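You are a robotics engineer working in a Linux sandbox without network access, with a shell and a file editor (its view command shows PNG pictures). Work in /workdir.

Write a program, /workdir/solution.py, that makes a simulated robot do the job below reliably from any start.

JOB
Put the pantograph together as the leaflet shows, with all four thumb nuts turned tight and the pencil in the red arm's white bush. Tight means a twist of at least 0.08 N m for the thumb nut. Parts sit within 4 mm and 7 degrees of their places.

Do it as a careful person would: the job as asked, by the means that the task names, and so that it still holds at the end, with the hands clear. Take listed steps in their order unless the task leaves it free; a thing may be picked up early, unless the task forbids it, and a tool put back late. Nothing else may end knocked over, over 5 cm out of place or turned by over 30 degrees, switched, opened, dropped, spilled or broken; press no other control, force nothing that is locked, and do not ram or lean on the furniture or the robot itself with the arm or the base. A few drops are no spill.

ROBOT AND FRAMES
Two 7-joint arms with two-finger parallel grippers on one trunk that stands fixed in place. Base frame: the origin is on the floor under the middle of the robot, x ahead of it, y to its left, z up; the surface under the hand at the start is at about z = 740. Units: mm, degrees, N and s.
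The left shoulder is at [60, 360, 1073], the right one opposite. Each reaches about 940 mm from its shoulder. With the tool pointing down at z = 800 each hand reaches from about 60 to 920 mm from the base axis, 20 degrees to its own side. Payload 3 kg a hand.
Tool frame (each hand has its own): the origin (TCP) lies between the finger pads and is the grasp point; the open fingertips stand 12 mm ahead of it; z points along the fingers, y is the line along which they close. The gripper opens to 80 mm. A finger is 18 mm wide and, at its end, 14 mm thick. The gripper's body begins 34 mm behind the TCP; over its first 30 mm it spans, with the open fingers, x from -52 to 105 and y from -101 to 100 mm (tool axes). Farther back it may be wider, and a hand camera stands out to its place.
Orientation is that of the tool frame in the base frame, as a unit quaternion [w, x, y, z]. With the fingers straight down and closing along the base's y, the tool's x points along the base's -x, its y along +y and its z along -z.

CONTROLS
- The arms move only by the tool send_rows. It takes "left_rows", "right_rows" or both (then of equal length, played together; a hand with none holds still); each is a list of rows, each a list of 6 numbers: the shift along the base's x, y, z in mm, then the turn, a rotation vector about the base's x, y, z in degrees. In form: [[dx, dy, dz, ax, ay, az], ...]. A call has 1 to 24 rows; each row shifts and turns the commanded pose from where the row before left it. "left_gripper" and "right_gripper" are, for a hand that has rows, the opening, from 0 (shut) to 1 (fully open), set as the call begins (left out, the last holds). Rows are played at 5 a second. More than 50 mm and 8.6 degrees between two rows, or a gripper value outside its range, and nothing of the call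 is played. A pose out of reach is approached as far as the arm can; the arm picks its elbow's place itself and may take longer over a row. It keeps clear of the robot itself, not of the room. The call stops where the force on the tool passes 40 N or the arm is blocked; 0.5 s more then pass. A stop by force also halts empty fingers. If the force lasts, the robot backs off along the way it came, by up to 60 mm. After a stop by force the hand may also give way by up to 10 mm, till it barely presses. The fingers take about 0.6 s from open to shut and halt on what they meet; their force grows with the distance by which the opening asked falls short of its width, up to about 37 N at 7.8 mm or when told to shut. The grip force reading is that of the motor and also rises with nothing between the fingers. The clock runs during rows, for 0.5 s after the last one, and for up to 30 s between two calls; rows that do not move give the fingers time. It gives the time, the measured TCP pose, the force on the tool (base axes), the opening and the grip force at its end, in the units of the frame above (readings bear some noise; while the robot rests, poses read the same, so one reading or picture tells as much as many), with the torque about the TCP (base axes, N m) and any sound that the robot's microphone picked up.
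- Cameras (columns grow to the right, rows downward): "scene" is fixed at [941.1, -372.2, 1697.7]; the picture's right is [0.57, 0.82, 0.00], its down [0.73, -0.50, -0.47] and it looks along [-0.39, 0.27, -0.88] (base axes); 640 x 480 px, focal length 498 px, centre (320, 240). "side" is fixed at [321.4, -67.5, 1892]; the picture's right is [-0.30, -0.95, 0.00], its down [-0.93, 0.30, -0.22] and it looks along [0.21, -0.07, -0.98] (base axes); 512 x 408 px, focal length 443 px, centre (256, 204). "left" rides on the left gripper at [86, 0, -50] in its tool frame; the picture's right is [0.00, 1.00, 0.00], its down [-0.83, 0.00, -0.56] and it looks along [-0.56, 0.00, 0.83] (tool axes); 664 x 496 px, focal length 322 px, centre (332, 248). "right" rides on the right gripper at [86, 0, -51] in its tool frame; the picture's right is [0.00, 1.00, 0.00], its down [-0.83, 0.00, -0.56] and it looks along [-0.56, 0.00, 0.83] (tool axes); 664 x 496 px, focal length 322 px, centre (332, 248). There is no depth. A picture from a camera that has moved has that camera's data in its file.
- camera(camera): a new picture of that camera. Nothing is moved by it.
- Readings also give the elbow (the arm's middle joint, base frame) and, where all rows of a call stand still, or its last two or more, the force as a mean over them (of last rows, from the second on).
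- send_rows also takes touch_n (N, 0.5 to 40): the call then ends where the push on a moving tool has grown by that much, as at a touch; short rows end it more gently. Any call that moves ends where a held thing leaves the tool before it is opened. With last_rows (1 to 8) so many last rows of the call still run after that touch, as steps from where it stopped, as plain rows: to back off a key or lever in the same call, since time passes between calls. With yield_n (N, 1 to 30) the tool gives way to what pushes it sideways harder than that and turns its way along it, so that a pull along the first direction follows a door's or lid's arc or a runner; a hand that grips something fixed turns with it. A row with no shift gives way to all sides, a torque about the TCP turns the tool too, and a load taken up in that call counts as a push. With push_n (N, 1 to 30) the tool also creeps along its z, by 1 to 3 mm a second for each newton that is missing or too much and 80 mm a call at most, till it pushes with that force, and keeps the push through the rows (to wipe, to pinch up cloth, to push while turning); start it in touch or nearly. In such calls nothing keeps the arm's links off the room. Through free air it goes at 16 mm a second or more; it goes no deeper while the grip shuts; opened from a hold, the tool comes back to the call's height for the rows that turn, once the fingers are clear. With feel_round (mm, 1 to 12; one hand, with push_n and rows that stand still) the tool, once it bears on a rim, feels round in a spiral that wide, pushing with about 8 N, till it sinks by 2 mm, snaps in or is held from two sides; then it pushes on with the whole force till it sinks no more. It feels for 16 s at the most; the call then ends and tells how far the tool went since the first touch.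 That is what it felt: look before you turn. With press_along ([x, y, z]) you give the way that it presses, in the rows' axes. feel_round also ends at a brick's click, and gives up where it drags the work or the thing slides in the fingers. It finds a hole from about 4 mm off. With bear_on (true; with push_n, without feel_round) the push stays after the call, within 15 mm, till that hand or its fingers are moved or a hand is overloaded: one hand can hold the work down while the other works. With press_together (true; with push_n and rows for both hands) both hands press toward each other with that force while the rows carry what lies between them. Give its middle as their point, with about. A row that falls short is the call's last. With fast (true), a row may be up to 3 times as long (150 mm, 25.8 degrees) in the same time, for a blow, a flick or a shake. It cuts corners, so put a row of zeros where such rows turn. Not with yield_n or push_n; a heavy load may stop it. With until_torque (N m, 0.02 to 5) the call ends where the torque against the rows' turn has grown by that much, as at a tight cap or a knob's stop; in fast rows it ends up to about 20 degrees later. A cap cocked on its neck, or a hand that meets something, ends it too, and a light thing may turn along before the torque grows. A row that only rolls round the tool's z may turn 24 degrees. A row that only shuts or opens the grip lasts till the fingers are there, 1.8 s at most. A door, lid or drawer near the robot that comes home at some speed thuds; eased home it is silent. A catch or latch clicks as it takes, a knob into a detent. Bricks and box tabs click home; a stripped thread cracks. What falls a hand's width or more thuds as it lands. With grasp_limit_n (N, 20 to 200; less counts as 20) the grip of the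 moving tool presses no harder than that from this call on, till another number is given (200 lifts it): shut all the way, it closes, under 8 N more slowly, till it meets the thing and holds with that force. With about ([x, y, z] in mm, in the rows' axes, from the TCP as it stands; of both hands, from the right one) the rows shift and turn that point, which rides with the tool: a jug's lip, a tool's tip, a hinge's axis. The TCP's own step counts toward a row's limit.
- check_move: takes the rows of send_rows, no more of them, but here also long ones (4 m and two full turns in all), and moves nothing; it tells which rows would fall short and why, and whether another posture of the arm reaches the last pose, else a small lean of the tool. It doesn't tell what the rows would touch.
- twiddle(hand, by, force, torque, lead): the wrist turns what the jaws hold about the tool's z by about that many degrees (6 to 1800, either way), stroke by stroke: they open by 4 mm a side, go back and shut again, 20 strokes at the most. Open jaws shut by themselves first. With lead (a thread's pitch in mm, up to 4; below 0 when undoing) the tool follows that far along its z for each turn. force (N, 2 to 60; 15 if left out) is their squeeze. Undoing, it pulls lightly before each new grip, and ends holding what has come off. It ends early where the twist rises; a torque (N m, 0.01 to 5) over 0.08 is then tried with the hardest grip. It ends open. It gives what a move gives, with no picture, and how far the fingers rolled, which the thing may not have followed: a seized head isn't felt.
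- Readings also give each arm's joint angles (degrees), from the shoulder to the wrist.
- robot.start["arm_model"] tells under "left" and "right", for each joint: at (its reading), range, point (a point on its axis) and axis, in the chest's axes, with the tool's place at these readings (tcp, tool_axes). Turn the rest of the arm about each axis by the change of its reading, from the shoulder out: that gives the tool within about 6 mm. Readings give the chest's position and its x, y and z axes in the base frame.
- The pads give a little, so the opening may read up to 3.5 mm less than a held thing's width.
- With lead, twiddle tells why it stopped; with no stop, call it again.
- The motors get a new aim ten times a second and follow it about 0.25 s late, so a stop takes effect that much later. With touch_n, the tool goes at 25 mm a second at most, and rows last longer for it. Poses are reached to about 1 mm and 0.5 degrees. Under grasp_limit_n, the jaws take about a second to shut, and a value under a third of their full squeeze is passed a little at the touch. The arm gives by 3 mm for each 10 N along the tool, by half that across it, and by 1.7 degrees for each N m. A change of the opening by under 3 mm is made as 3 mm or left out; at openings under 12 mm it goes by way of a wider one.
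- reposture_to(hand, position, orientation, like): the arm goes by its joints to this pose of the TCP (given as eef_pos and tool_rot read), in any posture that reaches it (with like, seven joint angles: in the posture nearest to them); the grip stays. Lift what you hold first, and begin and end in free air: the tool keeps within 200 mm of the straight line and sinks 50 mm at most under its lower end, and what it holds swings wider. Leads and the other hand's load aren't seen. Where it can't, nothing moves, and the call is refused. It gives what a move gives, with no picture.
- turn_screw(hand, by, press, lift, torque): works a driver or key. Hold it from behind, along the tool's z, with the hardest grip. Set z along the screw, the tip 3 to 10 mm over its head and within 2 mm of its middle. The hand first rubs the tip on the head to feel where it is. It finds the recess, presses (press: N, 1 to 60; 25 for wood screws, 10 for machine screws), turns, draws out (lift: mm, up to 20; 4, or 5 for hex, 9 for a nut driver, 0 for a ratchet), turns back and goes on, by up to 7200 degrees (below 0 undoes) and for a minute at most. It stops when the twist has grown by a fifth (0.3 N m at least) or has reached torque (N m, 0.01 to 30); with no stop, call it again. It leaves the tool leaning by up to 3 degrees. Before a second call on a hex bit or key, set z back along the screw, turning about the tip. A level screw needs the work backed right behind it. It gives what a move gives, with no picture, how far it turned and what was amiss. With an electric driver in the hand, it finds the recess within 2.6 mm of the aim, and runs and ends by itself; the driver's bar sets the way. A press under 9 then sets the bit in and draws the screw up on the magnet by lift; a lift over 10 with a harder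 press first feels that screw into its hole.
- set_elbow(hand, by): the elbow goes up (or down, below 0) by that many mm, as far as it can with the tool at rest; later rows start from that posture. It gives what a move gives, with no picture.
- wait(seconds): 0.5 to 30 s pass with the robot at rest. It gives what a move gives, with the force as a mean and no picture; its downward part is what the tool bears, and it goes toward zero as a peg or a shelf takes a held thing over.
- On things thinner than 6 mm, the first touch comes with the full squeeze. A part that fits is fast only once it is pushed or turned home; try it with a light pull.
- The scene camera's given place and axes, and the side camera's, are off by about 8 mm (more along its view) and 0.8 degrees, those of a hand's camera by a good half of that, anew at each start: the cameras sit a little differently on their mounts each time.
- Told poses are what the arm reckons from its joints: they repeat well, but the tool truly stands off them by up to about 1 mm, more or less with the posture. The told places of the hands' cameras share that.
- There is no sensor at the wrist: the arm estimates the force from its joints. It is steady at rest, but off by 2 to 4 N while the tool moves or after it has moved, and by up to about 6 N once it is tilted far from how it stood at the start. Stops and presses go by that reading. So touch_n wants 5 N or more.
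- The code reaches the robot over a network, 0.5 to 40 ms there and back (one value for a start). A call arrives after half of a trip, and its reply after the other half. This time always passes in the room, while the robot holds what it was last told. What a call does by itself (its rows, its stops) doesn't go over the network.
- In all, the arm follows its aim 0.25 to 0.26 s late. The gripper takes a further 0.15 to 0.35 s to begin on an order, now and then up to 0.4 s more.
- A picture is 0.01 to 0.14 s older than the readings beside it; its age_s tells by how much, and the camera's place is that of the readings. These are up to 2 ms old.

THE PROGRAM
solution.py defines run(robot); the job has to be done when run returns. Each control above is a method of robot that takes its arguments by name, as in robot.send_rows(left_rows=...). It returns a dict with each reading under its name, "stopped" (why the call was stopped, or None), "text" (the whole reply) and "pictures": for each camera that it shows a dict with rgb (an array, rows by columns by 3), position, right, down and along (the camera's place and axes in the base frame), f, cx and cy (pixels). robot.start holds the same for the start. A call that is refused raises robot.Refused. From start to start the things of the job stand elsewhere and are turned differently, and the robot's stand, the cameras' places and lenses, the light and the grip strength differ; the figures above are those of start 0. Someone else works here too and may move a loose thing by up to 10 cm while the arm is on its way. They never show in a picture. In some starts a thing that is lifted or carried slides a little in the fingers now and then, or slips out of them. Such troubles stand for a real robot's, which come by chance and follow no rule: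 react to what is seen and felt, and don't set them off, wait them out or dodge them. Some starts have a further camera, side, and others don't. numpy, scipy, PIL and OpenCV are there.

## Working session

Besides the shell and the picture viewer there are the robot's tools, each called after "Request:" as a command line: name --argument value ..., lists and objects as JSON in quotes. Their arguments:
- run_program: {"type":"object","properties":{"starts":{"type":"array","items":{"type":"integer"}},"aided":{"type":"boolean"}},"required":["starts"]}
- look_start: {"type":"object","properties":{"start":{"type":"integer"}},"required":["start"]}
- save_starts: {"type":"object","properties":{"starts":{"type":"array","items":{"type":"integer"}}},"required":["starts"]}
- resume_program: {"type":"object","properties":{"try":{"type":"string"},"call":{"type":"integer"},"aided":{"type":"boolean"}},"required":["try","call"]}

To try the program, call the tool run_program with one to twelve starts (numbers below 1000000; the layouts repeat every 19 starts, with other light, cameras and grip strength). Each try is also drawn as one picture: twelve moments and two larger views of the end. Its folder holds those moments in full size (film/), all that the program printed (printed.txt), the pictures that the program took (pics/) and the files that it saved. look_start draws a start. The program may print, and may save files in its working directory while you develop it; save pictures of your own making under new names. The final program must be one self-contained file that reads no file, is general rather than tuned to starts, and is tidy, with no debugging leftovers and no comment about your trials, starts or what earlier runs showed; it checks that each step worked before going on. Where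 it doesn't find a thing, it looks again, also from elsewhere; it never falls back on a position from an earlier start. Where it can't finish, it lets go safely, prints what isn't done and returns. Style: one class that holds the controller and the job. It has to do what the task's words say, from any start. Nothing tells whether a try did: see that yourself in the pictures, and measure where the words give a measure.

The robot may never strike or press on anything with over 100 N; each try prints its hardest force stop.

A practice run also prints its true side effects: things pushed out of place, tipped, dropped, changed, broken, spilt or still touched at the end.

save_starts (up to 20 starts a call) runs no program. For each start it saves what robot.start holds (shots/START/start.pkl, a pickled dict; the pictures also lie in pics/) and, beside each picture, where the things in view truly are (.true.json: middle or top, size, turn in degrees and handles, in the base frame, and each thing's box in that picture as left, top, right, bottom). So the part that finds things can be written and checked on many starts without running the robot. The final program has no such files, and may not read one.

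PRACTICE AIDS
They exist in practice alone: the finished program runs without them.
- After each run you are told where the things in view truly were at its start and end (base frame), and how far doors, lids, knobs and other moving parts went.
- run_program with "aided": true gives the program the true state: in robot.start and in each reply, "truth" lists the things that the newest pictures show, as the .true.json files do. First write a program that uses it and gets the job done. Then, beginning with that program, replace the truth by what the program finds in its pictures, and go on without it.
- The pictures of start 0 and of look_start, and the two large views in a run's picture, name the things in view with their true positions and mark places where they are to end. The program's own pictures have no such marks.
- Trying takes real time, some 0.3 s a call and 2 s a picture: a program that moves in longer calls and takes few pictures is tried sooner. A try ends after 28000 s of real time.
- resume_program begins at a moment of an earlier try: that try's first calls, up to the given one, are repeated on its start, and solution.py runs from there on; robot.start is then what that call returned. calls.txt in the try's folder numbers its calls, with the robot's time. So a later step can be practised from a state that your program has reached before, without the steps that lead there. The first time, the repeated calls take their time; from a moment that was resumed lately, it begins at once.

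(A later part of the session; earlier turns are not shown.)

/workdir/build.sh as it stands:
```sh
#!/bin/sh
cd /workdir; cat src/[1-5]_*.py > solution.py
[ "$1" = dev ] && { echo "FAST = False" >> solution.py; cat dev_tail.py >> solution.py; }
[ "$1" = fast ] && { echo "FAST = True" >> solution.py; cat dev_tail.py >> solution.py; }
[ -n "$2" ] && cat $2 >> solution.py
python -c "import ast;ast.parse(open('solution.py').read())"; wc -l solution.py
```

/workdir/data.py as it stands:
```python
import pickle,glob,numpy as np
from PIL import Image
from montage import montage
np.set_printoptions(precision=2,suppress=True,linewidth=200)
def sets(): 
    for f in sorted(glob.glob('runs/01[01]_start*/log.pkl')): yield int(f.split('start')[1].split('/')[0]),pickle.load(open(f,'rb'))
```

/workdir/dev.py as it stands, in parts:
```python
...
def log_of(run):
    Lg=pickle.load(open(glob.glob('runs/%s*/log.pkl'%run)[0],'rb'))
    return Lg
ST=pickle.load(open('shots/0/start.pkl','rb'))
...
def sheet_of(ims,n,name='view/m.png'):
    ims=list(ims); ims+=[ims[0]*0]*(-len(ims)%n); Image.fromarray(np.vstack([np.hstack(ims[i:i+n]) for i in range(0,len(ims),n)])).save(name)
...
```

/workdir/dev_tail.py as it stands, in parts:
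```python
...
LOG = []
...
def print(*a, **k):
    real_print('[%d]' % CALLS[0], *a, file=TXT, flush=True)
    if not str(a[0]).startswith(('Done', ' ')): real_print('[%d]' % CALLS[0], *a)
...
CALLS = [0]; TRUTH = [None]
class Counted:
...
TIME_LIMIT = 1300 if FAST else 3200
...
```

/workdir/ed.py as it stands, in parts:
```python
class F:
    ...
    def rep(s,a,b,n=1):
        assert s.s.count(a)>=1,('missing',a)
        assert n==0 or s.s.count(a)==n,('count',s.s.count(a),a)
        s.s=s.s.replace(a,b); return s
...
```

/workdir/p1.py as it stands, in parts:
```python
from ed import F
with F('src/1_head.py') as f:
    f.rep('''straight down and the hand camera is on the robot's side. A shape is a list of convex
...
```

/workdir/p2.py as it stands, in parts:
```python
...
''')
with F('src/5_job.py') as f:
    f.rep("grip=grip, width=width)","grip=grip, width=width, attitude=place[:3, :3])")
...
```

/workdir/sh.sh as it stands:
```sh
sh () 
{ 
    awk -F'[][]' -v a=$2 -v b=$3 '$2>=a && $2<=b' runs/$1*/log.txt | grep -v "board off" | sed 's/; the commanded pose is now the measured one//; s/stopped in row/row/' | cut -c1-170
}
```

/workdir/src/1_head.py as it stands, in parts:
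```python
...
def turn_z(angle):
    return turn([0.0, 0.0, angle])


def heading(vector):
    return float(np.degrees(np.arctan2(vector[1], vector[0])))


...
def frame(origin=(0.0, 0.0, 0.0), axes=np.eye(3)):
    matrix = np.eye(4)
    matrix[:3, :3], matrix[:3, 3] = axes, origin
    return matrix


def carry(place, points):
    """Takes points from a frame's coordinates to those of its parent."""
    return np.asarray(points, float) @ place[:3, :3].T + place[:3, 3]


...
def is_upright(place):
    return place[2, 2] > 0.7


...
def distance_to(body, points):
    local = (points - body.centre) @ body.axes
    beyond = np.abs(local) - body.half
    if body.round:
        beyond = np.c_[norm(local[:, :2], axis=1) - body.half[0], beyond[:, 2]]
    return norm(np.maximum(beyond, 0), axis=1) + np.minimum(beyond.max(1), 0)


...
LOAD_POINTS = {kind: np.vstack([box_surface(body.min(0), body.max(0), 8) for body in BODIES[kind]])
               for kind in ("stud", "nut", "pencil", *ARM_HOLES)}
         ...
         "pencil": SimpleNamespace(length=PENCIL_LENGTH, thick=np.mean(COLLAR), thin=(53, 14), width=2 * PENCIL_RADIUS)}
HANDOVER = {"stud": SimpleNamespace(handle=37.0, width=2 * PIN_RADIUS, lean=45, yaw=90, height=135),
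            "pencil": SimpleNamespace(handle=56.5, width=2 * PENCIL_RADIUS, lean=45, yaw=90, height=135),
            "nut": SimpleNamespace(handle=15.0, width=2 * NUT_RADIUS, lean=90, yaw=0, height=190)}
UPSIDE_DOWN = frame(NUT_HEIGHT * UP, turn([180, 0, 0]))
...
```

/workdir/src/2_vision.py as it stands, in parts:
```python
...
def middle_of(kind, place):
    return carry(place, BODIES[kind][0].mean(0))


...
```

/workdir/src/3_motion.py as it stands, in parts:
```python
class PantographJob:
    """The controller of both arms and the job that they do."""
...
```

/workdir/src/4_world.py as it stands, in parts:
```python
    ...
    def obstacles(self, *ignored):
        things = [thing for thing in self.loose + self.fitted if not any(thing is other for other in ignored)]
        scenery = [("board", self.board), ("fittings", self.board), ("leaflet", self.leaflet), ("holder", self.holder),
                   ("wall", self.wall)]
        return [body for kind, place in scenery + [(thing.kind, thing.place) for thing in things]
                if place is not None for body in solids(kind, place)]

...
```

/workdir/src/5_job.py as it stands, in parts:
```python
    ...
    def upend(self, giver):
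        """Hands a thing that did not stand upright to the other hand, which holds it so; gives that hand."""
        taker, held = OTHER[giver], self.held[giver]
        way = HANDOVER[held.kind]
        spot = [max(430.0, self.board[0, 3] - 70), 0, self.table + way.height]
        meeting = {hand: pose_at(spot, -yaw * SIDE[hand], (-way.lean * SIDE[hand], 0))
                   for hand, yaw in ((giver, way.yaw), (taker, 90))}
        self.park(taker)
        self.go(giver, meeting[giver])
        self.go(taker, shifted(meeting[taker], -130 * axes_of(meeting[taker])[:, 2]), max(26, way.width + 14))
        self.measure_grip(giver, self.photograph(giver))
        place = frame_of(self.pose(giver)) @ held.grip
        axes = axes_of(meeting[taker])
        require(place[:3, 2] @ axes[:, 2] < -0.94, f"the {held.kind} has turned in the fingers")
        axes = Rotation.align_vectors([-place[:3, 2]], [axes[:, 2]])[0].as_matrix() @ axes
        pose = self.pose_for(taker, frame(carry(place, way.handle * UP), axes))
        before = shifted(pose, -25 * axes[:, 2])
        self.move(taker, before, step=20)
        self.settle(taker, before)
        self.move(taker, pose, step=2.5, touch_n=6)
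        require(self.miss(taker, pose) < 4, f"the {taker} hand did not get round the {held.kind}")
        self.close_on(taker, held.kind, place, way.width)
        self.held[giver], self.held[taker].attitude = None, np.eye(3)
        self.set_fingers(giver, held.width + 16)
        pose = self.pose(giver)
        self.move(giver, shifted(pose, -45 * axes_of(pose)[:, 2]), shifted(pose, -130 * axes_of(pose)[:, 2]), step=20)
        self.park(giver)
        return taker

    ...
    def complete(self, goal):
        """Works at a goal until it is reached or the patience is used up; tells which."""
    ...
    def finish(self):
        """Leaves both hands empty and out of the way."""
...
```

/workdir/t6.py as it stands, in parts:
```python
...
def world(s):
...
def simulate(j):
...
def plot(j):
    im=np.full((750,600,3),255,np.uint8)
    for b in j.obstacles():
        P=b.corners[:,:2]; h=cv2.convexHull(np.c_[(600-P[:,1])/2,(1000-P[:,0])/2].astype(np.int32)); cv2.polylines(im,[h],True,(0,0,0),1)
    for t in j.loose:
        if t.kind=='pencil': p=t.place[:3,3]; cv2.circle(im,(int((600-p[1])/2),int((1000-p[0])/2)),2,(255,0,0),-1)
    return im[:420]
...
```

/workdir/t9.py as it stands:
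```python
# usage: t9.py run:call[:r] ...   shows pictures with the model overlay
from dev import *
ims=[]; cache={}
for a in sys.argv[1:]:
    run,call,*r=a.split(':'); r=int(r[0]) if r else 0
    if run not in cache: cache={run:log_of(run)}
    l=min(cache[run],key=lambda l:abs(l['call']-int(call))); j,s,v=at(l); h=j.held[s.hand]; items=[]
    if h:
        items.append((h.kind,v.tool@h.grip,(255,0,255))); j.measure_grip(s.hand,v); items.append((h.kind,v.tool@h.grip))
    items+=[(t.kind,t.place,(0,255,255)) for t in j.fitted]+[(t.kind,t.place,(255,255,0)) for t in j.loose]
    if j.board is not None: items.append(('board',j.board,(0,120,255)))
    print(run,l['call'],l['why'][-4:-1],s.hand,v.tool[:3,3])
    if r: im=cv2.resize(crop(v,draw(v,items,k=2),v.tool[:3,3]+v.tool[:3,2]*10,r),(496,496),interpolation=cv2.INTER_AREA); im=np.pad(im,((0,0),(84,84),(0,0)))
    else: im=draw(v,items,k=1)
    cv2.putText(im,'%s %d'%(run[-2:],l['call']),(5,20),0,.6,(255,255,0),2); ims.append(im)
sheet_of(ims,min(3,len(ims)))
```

```bash
cd /workdir
cat > mkres.py <<'E'
# usage: mkres.py run:call:ngoals ...  -> res.py ; resume at that call (must be a camera call)
from dev import *
import base64,zlib
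S={}
for a in sys.argv[1:]:
    run,call,n=a.split(':'); l=min(log_of(run),key=lambda l:abs(l['call']-int(call))); print(run,l['call'],l['read']['time_s'],l['why'][-4:])
    S[l['read']['time_s']]=(l['state'],l['read'],int(n),l['call'])
st={k:v for k,v in ST.items() if k!='pictures'}
open('res.py','w').write('''
import base64, zlib
STATES, ST0 = pickle.loads(zlib.decompress(base64.b64decode(%r)))
def run(robot):
    global TIME_LIMIT
    key = min(STATES, key=lambda k: abs(k - robot.start.get('time_s', 0))) if len(STATES) > 1 else list(STATES)[0]
    state, read, n, CALLS[0] = STATES[key]
    job = PantographJob(SimpleNamespace(Refused=robot.Refused, start=ST0)); vars(job).update(pickle.loads(state)); job.reading = read
    job.robot = Counted(robot); job.robot.start = read; t = time.time(); TIME_LIMIT = 900
    for h in job.held.values():
        if h: vars(h).setdefault('attitude', np.eye(3))
    try:
        for _ in range(n):
            if job.goals and job.complete(job.goals[0]): print("Done:", job.goals.pop(0).name)
            else: break
        job.finish()
    except Exception: print(traceback.format_exc()[-900:])
    pickle.dump(LOG, open('log.pkl', 'wb')); print('pictures', len(LOG), 'calls', CALLS[0], 'real %%.0f' %% (time.time() - t))
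'''%base64.b64encode(zlib.compress(pickle.dumps((S,st)))))
E
python mkres.py 016_start88:276:1; ./build.sh dev res.py
cat > t28.py <<'E'
from t6 import *
import copy
W=[world(s) for s in range(19)]
if len(sys.argv)==1:
    for s,j in enumerate(W):
        T=j.board[:3,3]; print(s,T[:2].round(),'leaf',(j.leaflet[:2,3]-T[:2]).round(),round(heading(j.leaflet[:3,1])-90),'hold',round(heading(j.holder[:3,0])),' '.join('%s%d,%d'%(t.kind[0]+'_'*(t.kind=='stud' and not is_upright(t.place)),*(middle_of(t.kind,t.place)-T)[:2]) for t in j.loose if 'arm' not in t.kind))
    sys.exit()
for seed in range(int(sys.argv[1]),int(sys.argv[2])):
    R=np.random.default_rng(seed); a,b=R.integers(19,size=2); j=world(a); T=j.board[:3,3]
    j.leaflet=frame(T-W[b].board[:3,3]+np.r_[R.normal(0,4,2),0])@W[b].leaflet
    small=[t for t in j.loose if 'arm' not in t.kind]; j.loose=[t for t in j.loose if 'arm' in t.kind]
    pool=[middle_of(t.kind,t.place)-w.board[:3,3] for w in W for t in w.loose if 'arm' not in t.kind]
    for t in small:
        for _ in range(500):
            m=middle_of(t.kind,t.place); p=T+pool[R.integers(len(pool))]+R.normal(0,25,3); p[2]=m[2]
            place=frame(p,turn_z(R.uniform(0,360)))@frame(-m)@t.place; P=carry(place,LOAD_POINTS[t.kind])
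            if T[0]-165<p[0]<925 and min(distance_to(o,P).min() for o in j.obstacles())>4 and all(norm(middle_of(o.kind,o.place)-p)>48 for o in j.loose): break
        t.place=place; j.loose.append(t)
    things=list(j.loose); out=simulate(j); bad=any('NONE' in o for o in out)
    print(seed,'BAD' if bad else 'ok',' '.join(o for o in out if len(o)>4),[(t.kind,middle_of(t.kind,t.place).round().tolist()) for t in j.loose] if bad else '',flush=True)
E
python t28.py; (OMP_NUM_THREADS=1 nohup python t28.py 0 100 > t28a.out 2>&1 &) ; (OMP_NUM_THREADS=1 nohup python t28.py 100 200 > t28b.out 2>&1 &)
```

```text
016_start88 276 692.8 ['approach', 'inspect', 'photograph', 'keep']
1704 solution.py
0 [513. -20.] leaf [261. -54.] -1 hold 0 s234,-417 s115,-200 s-38,-230 s-130,-235 p185,-59 n-96,-387 n-33,-410 n11,-308 n182,-258
1 [413. 180.] leaf [ 251. -105.] 12 hold 0 s-153,-149 s-131,-318 s18,-255 s142,-433 p-26,-462 n-43,-249 n133,-202 n-75,-367 n-47,-310
2 [613. 130.] leaf [218. -66.] -2 hold 0 s-149,-171 s144,-225 s256,-373 s43,-425 p44,-233 n-36,-443 n-131,-343 n-85,-241 n-9,-298
3 [413.  80.] leaf [265. -23.] -6 hold 0 s181,-238 s-103,-432 s213,-371 s-94,-238 p-92,-489 n-46,-409 n-124,-353 n189,-29 n2,-250
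4 [463. -20.] leaf [214. -53.] 4 hold 0 s25,-298 s120,-459 s-5,-431 s-121,-332 p49,-204 n-52,-347 n-48,-270 n-119,-416 n-71,-218
5 [463.  30.] leaf [247.  33.] 8 hold 0 s5,-458 s3,-256 s-148,-252 s91,-464 p184,-132 n-96,-315 n45,-214 n-54,-267 n-94,-388
6 [590. -10.] leaf [ 248. -113.] 0 hold -1 s211,-8 s-61,-220 s-118,-288 s4,-215 p166,-336 n-135,-193 n80,-436 n-43,-263 n-81,-342
7 [513. 130.] leaf [218.  -5.] -1 hold 0 s184,-234 s-135,-227 s189,-449 s-49,-348 p62,-496 n10,-314 n1,-242 n180,-136 n-63,-236
8 [613.  80.] leaf [222.  14.] 16 hold 0 s76,-482 s-126,-250 s9,-357 s_1,-224 p111,-226 n-75,-349 n232,-439 n-38,-254 n305,-295
9 [563.  30.] leaf [234. -75.] 0 hold 0 s-20,-232 s-146,-145 s-152,-232 s153,-480 p226,-393 n-54,-485 n151,-224 n-48,-289 n-95,-420
10 [563. 130.] leaf [189. -39.] -2 hold 0 s15,-242 s259,-308 s-96,-270 s152,-221 p-38,-277 n-141,-7 n-35,-222 n166,-428 n-49,-390
11 [463. 130.] leaf [251. 119.] -9 hold 0 s-13,-256 s-67,-307 s-140,-119 s-16,-492 p28,-224 n-3,-393 n105,-220 n-152,-78 n212,-164
12 [513. 130.] leaf [255. -41.] 9 hold 0 s-122,-236 s186,-247 s-100,-282 s-146,-310 p-2,-400 n-1,-252 n-13,-458 n291,-288 n-56,-365
13 [513. -20.] leaf [257. -79.] -3 hold 0 s196,-18 s258,-359 s153,-217 s92,-216 p-9,-248 n0,-349 n5,-400 n-70,-297 n46,-456
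14 [563.  80.] leaf [234. -75.] 0 hold 0 s-66,-415 s234,-365 s40,-484 s124,-492 p78,-220 n192,-272 n-1,-386 n163,-213 n-40,-266
15 [463. -20.] leaf [198. -65.] -9 hold 0 s-60,-219 s0,-241 s19,-474 s67,-222 p-133,-263 n-139,-393 n-110,-333 n272,-356 n-18,-369
16 [513. 130.] leaf [246.  89.] -5 hold 0 s250,-181 s271,-261 s-23,-243 s196,-185 p-158,-359 n-93,-349 n12,-494 n-94,-293 n9,-367
17 [413. 180.] leaf [253. -14.] 8 hold 0 s37,-478 s-37,-340 s99,-208 s180,-1 p8,-279 n180,-221 n-140,-352 n-96,-293 n-59,-243
18 [463. 130.] leaf [263.  53.] 11 hold 0 s-89,-331 s-13,-399 s201,-196 s-127,-438 p-131,-247 n115,-477 n244,-283 n-3,-263 n-146,-28
```

Request:
resume_program --try "016_start88" --call 276

```text
start 88: the program ran to its end; ended at 1105 s after 109 calls; force stops 0; side effects: none; picture: runs/017_start88/film.png
truly, at the start (base frame, mm): joint stud middle [392.0, -106.0, 763.0], turned -23.0 degrees; joint stud middle [699.0, -117.0, 763.0], turned 96.0 degrees; joint stud middle [413.0, -152.0, 763.0], turned 167.0 degrees; joint stud middle [367.0, -180.0, 763.0], turned 167.0 degrees; long plain arm middle [668.0, 498.0, 758.0], turned -32.0 degrees; short arm middle [645.0, 461.0, 758.0], turned -32.0 degrees; short arm middle [598.0, 386.0, 758.0], turned -32.0 degrees; long red arm middle [621.0, 423.0, 758.0], turned -32.0 degrees; weighted pencil middle [511.0, -269.0, 748.0], turned -123.0 degrees; thumb nut middle [512.0, -121.0, 747.0], turned -132.0 degrees; thumb nut middle [500.0, -328.0, 747.0], turned -87.0 degrees; thumb nut middle [804.0, -158.0, 747.0], turned 73.0 degrees; thumb nut middle [457.0, -235.0, 747.0], turned 9.0 degrees; stud holder middle [613.0, -195.0, 756.0], turned -90.0 degrees; leaflet middle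 [862.0, 105.0, 873.0], turned -81.0 degrees; arm rest middle [633.0, 442.0, 747.0], turned -122.0 degrees
truly, at the end (base frame, mm): joint stud middle [513.0, 130.0, 768.0], turned 0.0 degrees; joint stud middle [586.0, 55.0, 768.0], turned 90.0 degrees; joint stud middle [660.0, 130.0, 768.0], turned 178.0 degrees; joint stud middle [586.0, 205.0, 768.0], turned 178.0 degrees; long plain arm middle [586.0, 206.0, 770.0], turned -46.0 degrees; short arm middle [549.0, 92.0, 769.0], turned -46.0 degrees; short arm middle [550.0, 167.0, 777.0], turned -134.0 degrees; long red arm middle [586.0, 54.0, 777.0], turned -134.0 degrees; weighted pencil middle [508.0, -275.0, 748.0], turned -121.0 degrees; thumb nut middle [660.0, 130.0, 787.0], turned -134.0 degrees; thumb nut middle [500.0, -328.0, 747.0], turned -87.0 degrees; thumb nut middle [804.0, -158.0, 747.0], turned 73.0 degrees; thumb nut middle [586.0, 205.0, 787.0], turned 155.0 degrees; arm rest middle [633.0, 442.0, 747.0], turned -122.0 degrees; stud holder middle [613.0, -195.0, 756.0], turned -90.0 degrees
[385] pictures 6 calls 385 real 713
```

```bash
cd /workdir; source sh.sh; sh 017_start88 0 999; python t9.py $(python - <<'E'
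from dev import *
print(' '.join('017_start88:%d'%l['call'] for l in log_of('017_start88')))
E
); cat t28a.out t28b.out | grep -c ok; grep BAD t28?.out
```

```text
[280]   699s grasp nut left [ 495.6 -238.9  754.7    0.    -0.   -75. ] upend w 24.8 35.8 cost 4.8 score 0.65 J3 6
[282]   705s lowered, left 0.3 [ 0.   0.1  0.   0.  -0. ] F [-0.2, 0.0, 3.0] 
[283]   706s closed 23.9 34.8
[284]   708s UPEND nut left
[287]    set_elbow [2.3, 20.1, 21.0, 140.9, 108.7, 76.4, -73.1]
[289]    set_elbow [32.1, 17.3, -28.1, 147.3, 97.4, 96.2, -161.7]
[290]   722s grip change [-0.  -0.   0.2  0.1  0.1 -0. ] score 0.63 open 23.9
[297]   731s closed 23.8 35.1
[300]   739s set down right
[302]   747s lowered, left -0.0 [-0.7  1.4  0.3  0.   0.2] F [0.2, 1.1, 0.7] 
[306]    set_elbow [19.7, -13.8, -39.0, 147.1, -12.3, 44.4, -9.4]
[308]    set_elbow [13.0, 18.6, 25.1, 136.0, -15.8, 27.9, 51.0]
[309]   762s grasp nut left [445.4  41.2 769.7   0.   -0.    0. ] fit w 24.8 35.8 cost 3.8 score 0.89 J3 25
[313]   768s lowered, left -0.3 [ 0.2  0.3  0.  -0.1  0.1] F [0.5, -2.0, 2.5] 
[314]   770s closed 24.0 34.8
[317]   774s grip change [ 0.1 -0.  -0.  -0.  -0.5 -0. ] score 0.66 open 24.0
[323]   781s lowered, left 2.5 [ 0.2  0.1  0.2  0.2 -0.3] F [1.1, 0.6, 2.9] row 8 (left h
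[326]   784s in place [-0.1  0.1  6.3 -0.2 -0.5 -0. ] 0.80
[329]   790s lowered, left -0.0 [ 0.5 -0.1 -0.2 -0.2 -0.1] F [1.1, -1.5, 2.3] 
[383]   1101s twiddles 26 2231 [90, 22, 49] {'', 'e to the torque asked for'} open 38.5
[384]   1101s in place [-0.   0.2  0.6 -0.3 -0.2  0. ] 0.78
[384] Done: the thumb nut on the left stud
[385] pictures 6 calls 385 real 713
017_start88 280 ['approach', 'inspect', 'photograph'] left [ 493.61 -240.93  825.71]
017_start88 290 ['fetch', 'upend', 'photograph'] left [442.42   0.09 930.18]
017_start88 309 ['approach', 'inspect', 'photograph'] left [446.64  37.1  839.55]
017_start88 317 ['insert', 'bring_over', 'photograph'] left [586.41 204.93 819.78]
017_start88 326 ['attempt', 'check_place', 'photograph'] left [585.05 204.89 871.41]
017_start88 384 ['attempt', 'check_place', 'photograph'] left [584.64 205.83 866.13]
187
t28a.out:5 BAD  [('pencil', [865.0, -142.0, 748.0])]
t28a.out:6 BAD Rm16w6Lf7 Rm17w6Lf6 Rm18w25Lf8 Rm18w25Lf5 [('stud', [879.0, -285.0, 748.0])]
t28a.out:16 BAD  [('pencil', [846.0, -144.0, 748.0]), ('nut', [887.0, -191.0, 747.0])]
t28a.out:61 BAD Rm16w6Lf7 Rm16w6Lf6 Rm28w6Lu6Lf5 Rm18w25Lf5 Rm^28:23w25Lf5 [('nut', [906.0, -164.0, 747.0])]
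t28a.out:67 BAD  [('pencil', [876.0, -214.0, 748.0])]
t28a.out:76 BAD Rm16w6Lf6 Rm18w25Lf5 [('nut', [845.0, -150.0, 747.0])]
t28a.out:87 BAD  [('nut', [753.0, -128.0, 747.0])]
t28b.out:115 BAD  [('nut', [692.0, 122.0, 747.0])]
t28b.out:124 BAD Rm22w16Lu6 [('nut', [848.0, -167.0, 747.0])]
t28b.out:163 BAD Lu6Lf5 Rm18w25Lf7 Rm18w25Lf5 [('pencil', [903.0, -267.0, 748.0])]
t28b.out:172 BAD  [('pencil', [872.0, -261.0, 748.0])]
t28b.out:175 BAD  [('nut', [905.0, -195.0, 747.0])]
t28b.out:182 BAD  [('nut', [890.0, -201.0, 747.0])]
```

View /workdir/view/m.png

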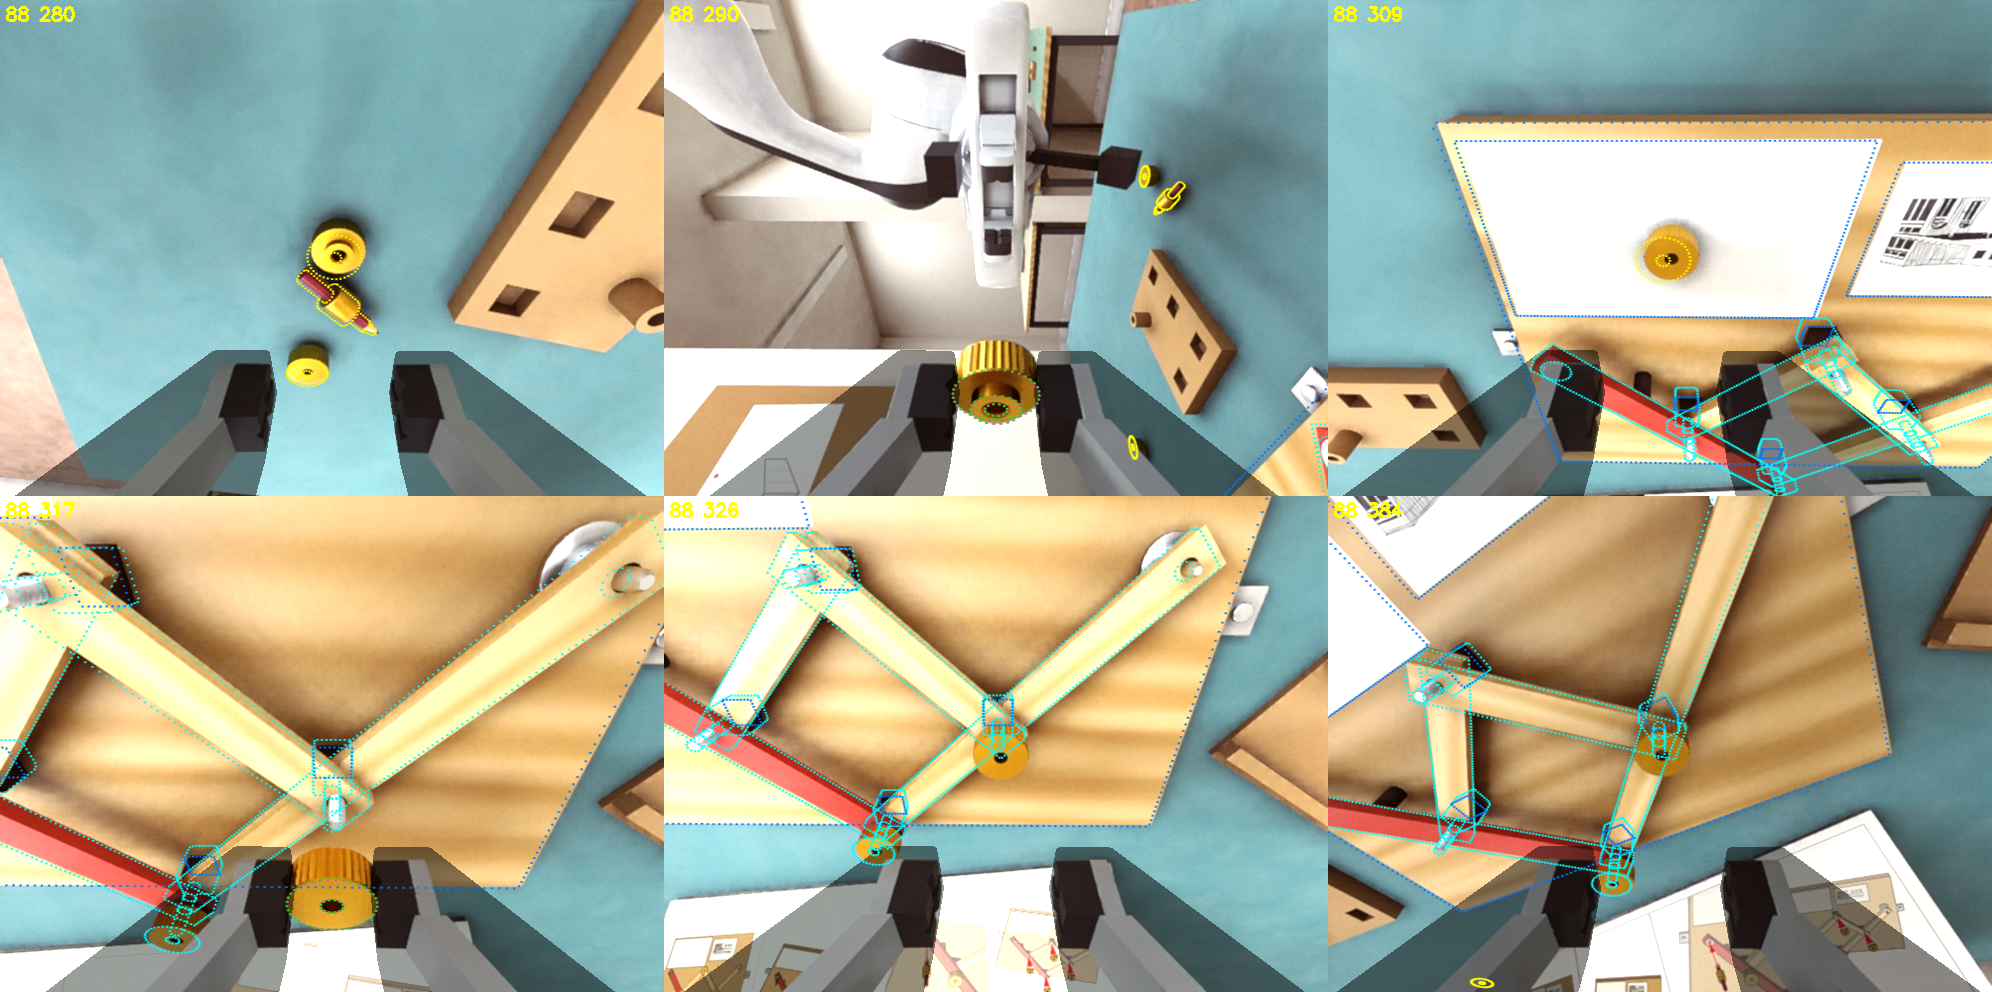

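```bash
cd /workdir; python - <<'E'
from ed import F
with F('src/1_head.py') as f:
    f.rep("lean=45, yaw=90,","lean=45, yaws=(90, 90),",2); f.rep("lean=90, yaw=0, height=190","lean=90, yaws=(-45, 45), height=180")
with F('src/5_job.py') as f:
    f.rep("for hand, yaw in ((giver, way.yaw), (taker, 90))}","for hand, yaw in zip((giver, taker), way.yaws)}")
s=open('t28.py').read()
s=s.replace("for seed in range(int(sys.argv[1]),int(sys.argv[2])):","ims=[]\nfor seed in (range(int(sys.argv[1]),int(sys.argv[2])) if sys.argv[1]!='p' else map(int,sys.argv[2:])):")
s=s.replace("    things=list(j.loose);","    if sys.argv[1]=='p':\n        im=plot(j); cv2.putText(im,str(seed),(5,20),0,.7,(255,0,0),2); ims.append(im[:330,150:]); sheet_of(ims,4); continue\n    things=list(j.loose);")
open('t28.py','w').write(s)
E
python - <<'E'
from t6 import *
for s in range(19):
    j=world(s); R=turn_z(heading(j.leaflet[:3,1])-90); F=frame(j.leaflet[:3,3],R)
    P=[(t.kind[0],*carry(inv(F),middle_of(t.kind,t.place))[:2].round()) for t in j.loose if 'arm' not in t.kind]
    print(s,[(k,int(x),int(y)) for k,x,y in P if x>-90 and y>-340],end=' ')
E
python t28.py p 5 6 16 61 67 76 87 115 124 163 172 175
```

```text
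0 [('p', -75, -6), ('n', -75, -205)] 1 [] 2 [('s', -68, -162), ('s', 49, -306)] 3 [('s', -61, -223), ('n', -75, -14)] 4 [] 5 [('p', -86, -154)] 6 [('s', -36, 105), ('p', -82, -223)] 7 [('s', -30, -229), ('n', -35, -131)] 8 [('n', -5, -320)] 9 [('p', -8, -318), ('n', -84, -149)] 10 [('s', 80, -267), ('s', -30, -183)] 11 [('n', 6, -286)] 12 [('n', -3, -250)] 13 [('s', -64, 58), ('s', 16, -280)] 14 [('s', 0, -290), ('n', -42, -197), ('n', -72, -138)] 15 [('n', 119, -276)] 16 [('s', 28, -269), ('s', -26, -278)] 17 [('s', -71, 23)] 18 [('n', -83, -326)] 
```

View /workdir/view/m.png

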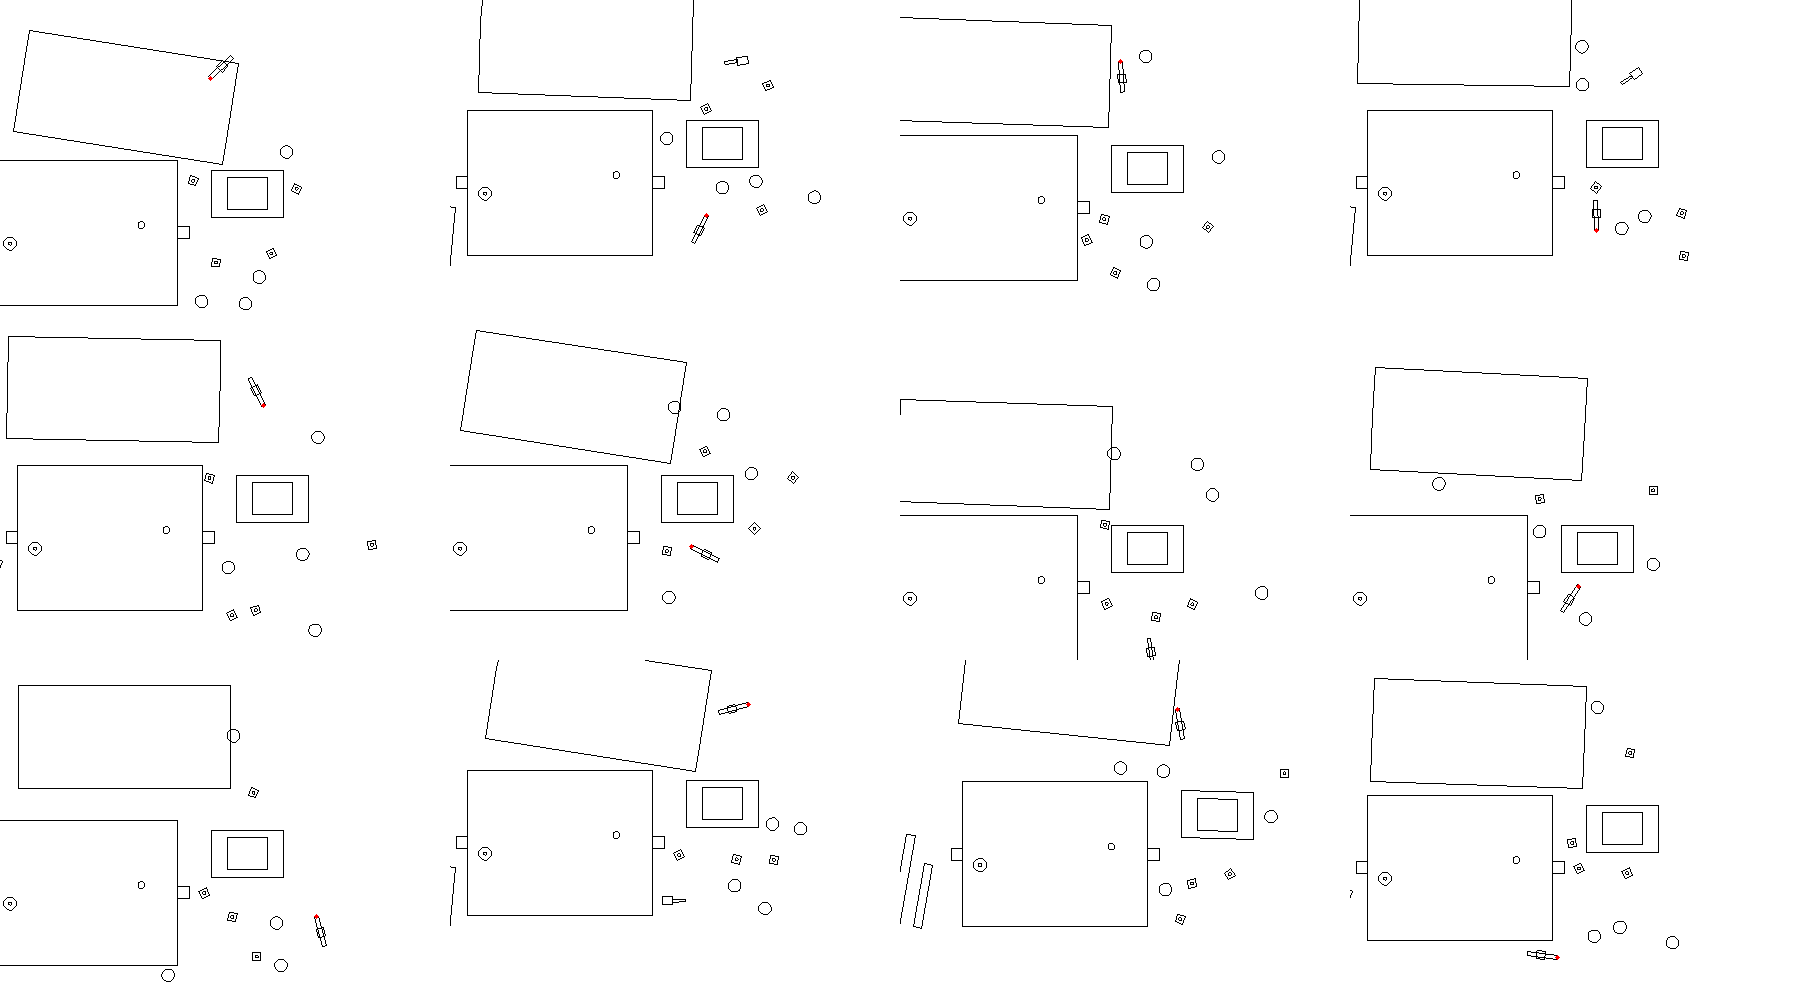

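```bash
cd /workdir && ls && wc -l src/*.py && cat build.sh
```

```text
ba.pkl
ba.py
ba2.py
ba3.py
ba_joint.pkl
ba_view.pkl
build.sh
cal.pkl
collect_tail.py
data.py
dev.py
dev_tail.py
ed.py
exp_base.py
inj.py
lay.py
layouts.pkl
log_tool.pkl
m2.py
meas.py
mk.py
mkres.py
montage.py
p1.py
p2.py
pics
res.py
res_pairs.pkl
runs
scen.pkl
set_held.pkl
set_inspect.pkl
set_pairs.pkl
set_placed.pkl
sh.sh
shots
solution.py
src
src_v1
src_v2
src_v3
start0
t1.py
t10.py
t11.py
t12.py
t13.py
t14.py
t15.py
t16.py
t17.py
t18.py
t19.py
t2.py
t20.py
t21.out
t21.py
t22.py
t23.py
t24.py
t25.py
t26.py
t27.py
t28.py
t28a.out
t28b.out
t3.py
t4.py
t5.py
t6.py
t7.py
t8.py
t9.py
tr.py
view
vis.py
  280 src/1_head.py
  373 src/2_vision.py
  192 src/3_motion.py
  301 src/4_world.py
  464 src/5_job.py
 1610 total
#!/bin/sh
cd /workdir; cat src/[1-5]_*.py > solution.py
[ "$1" = dev ] && { echo "FAST = False" >> solution.py; cat dev_tail.py >> solution.py; }
[ "$1" = fast ] && { echo "FAST = True" >> solution.py; cat dev_tail.py >> solution.py; }
[ -n "$2" ] && cat $2 >> solution.py
python -c "import ast;ast.parse(open('solution.py').read())"; wc -l solution.py
```

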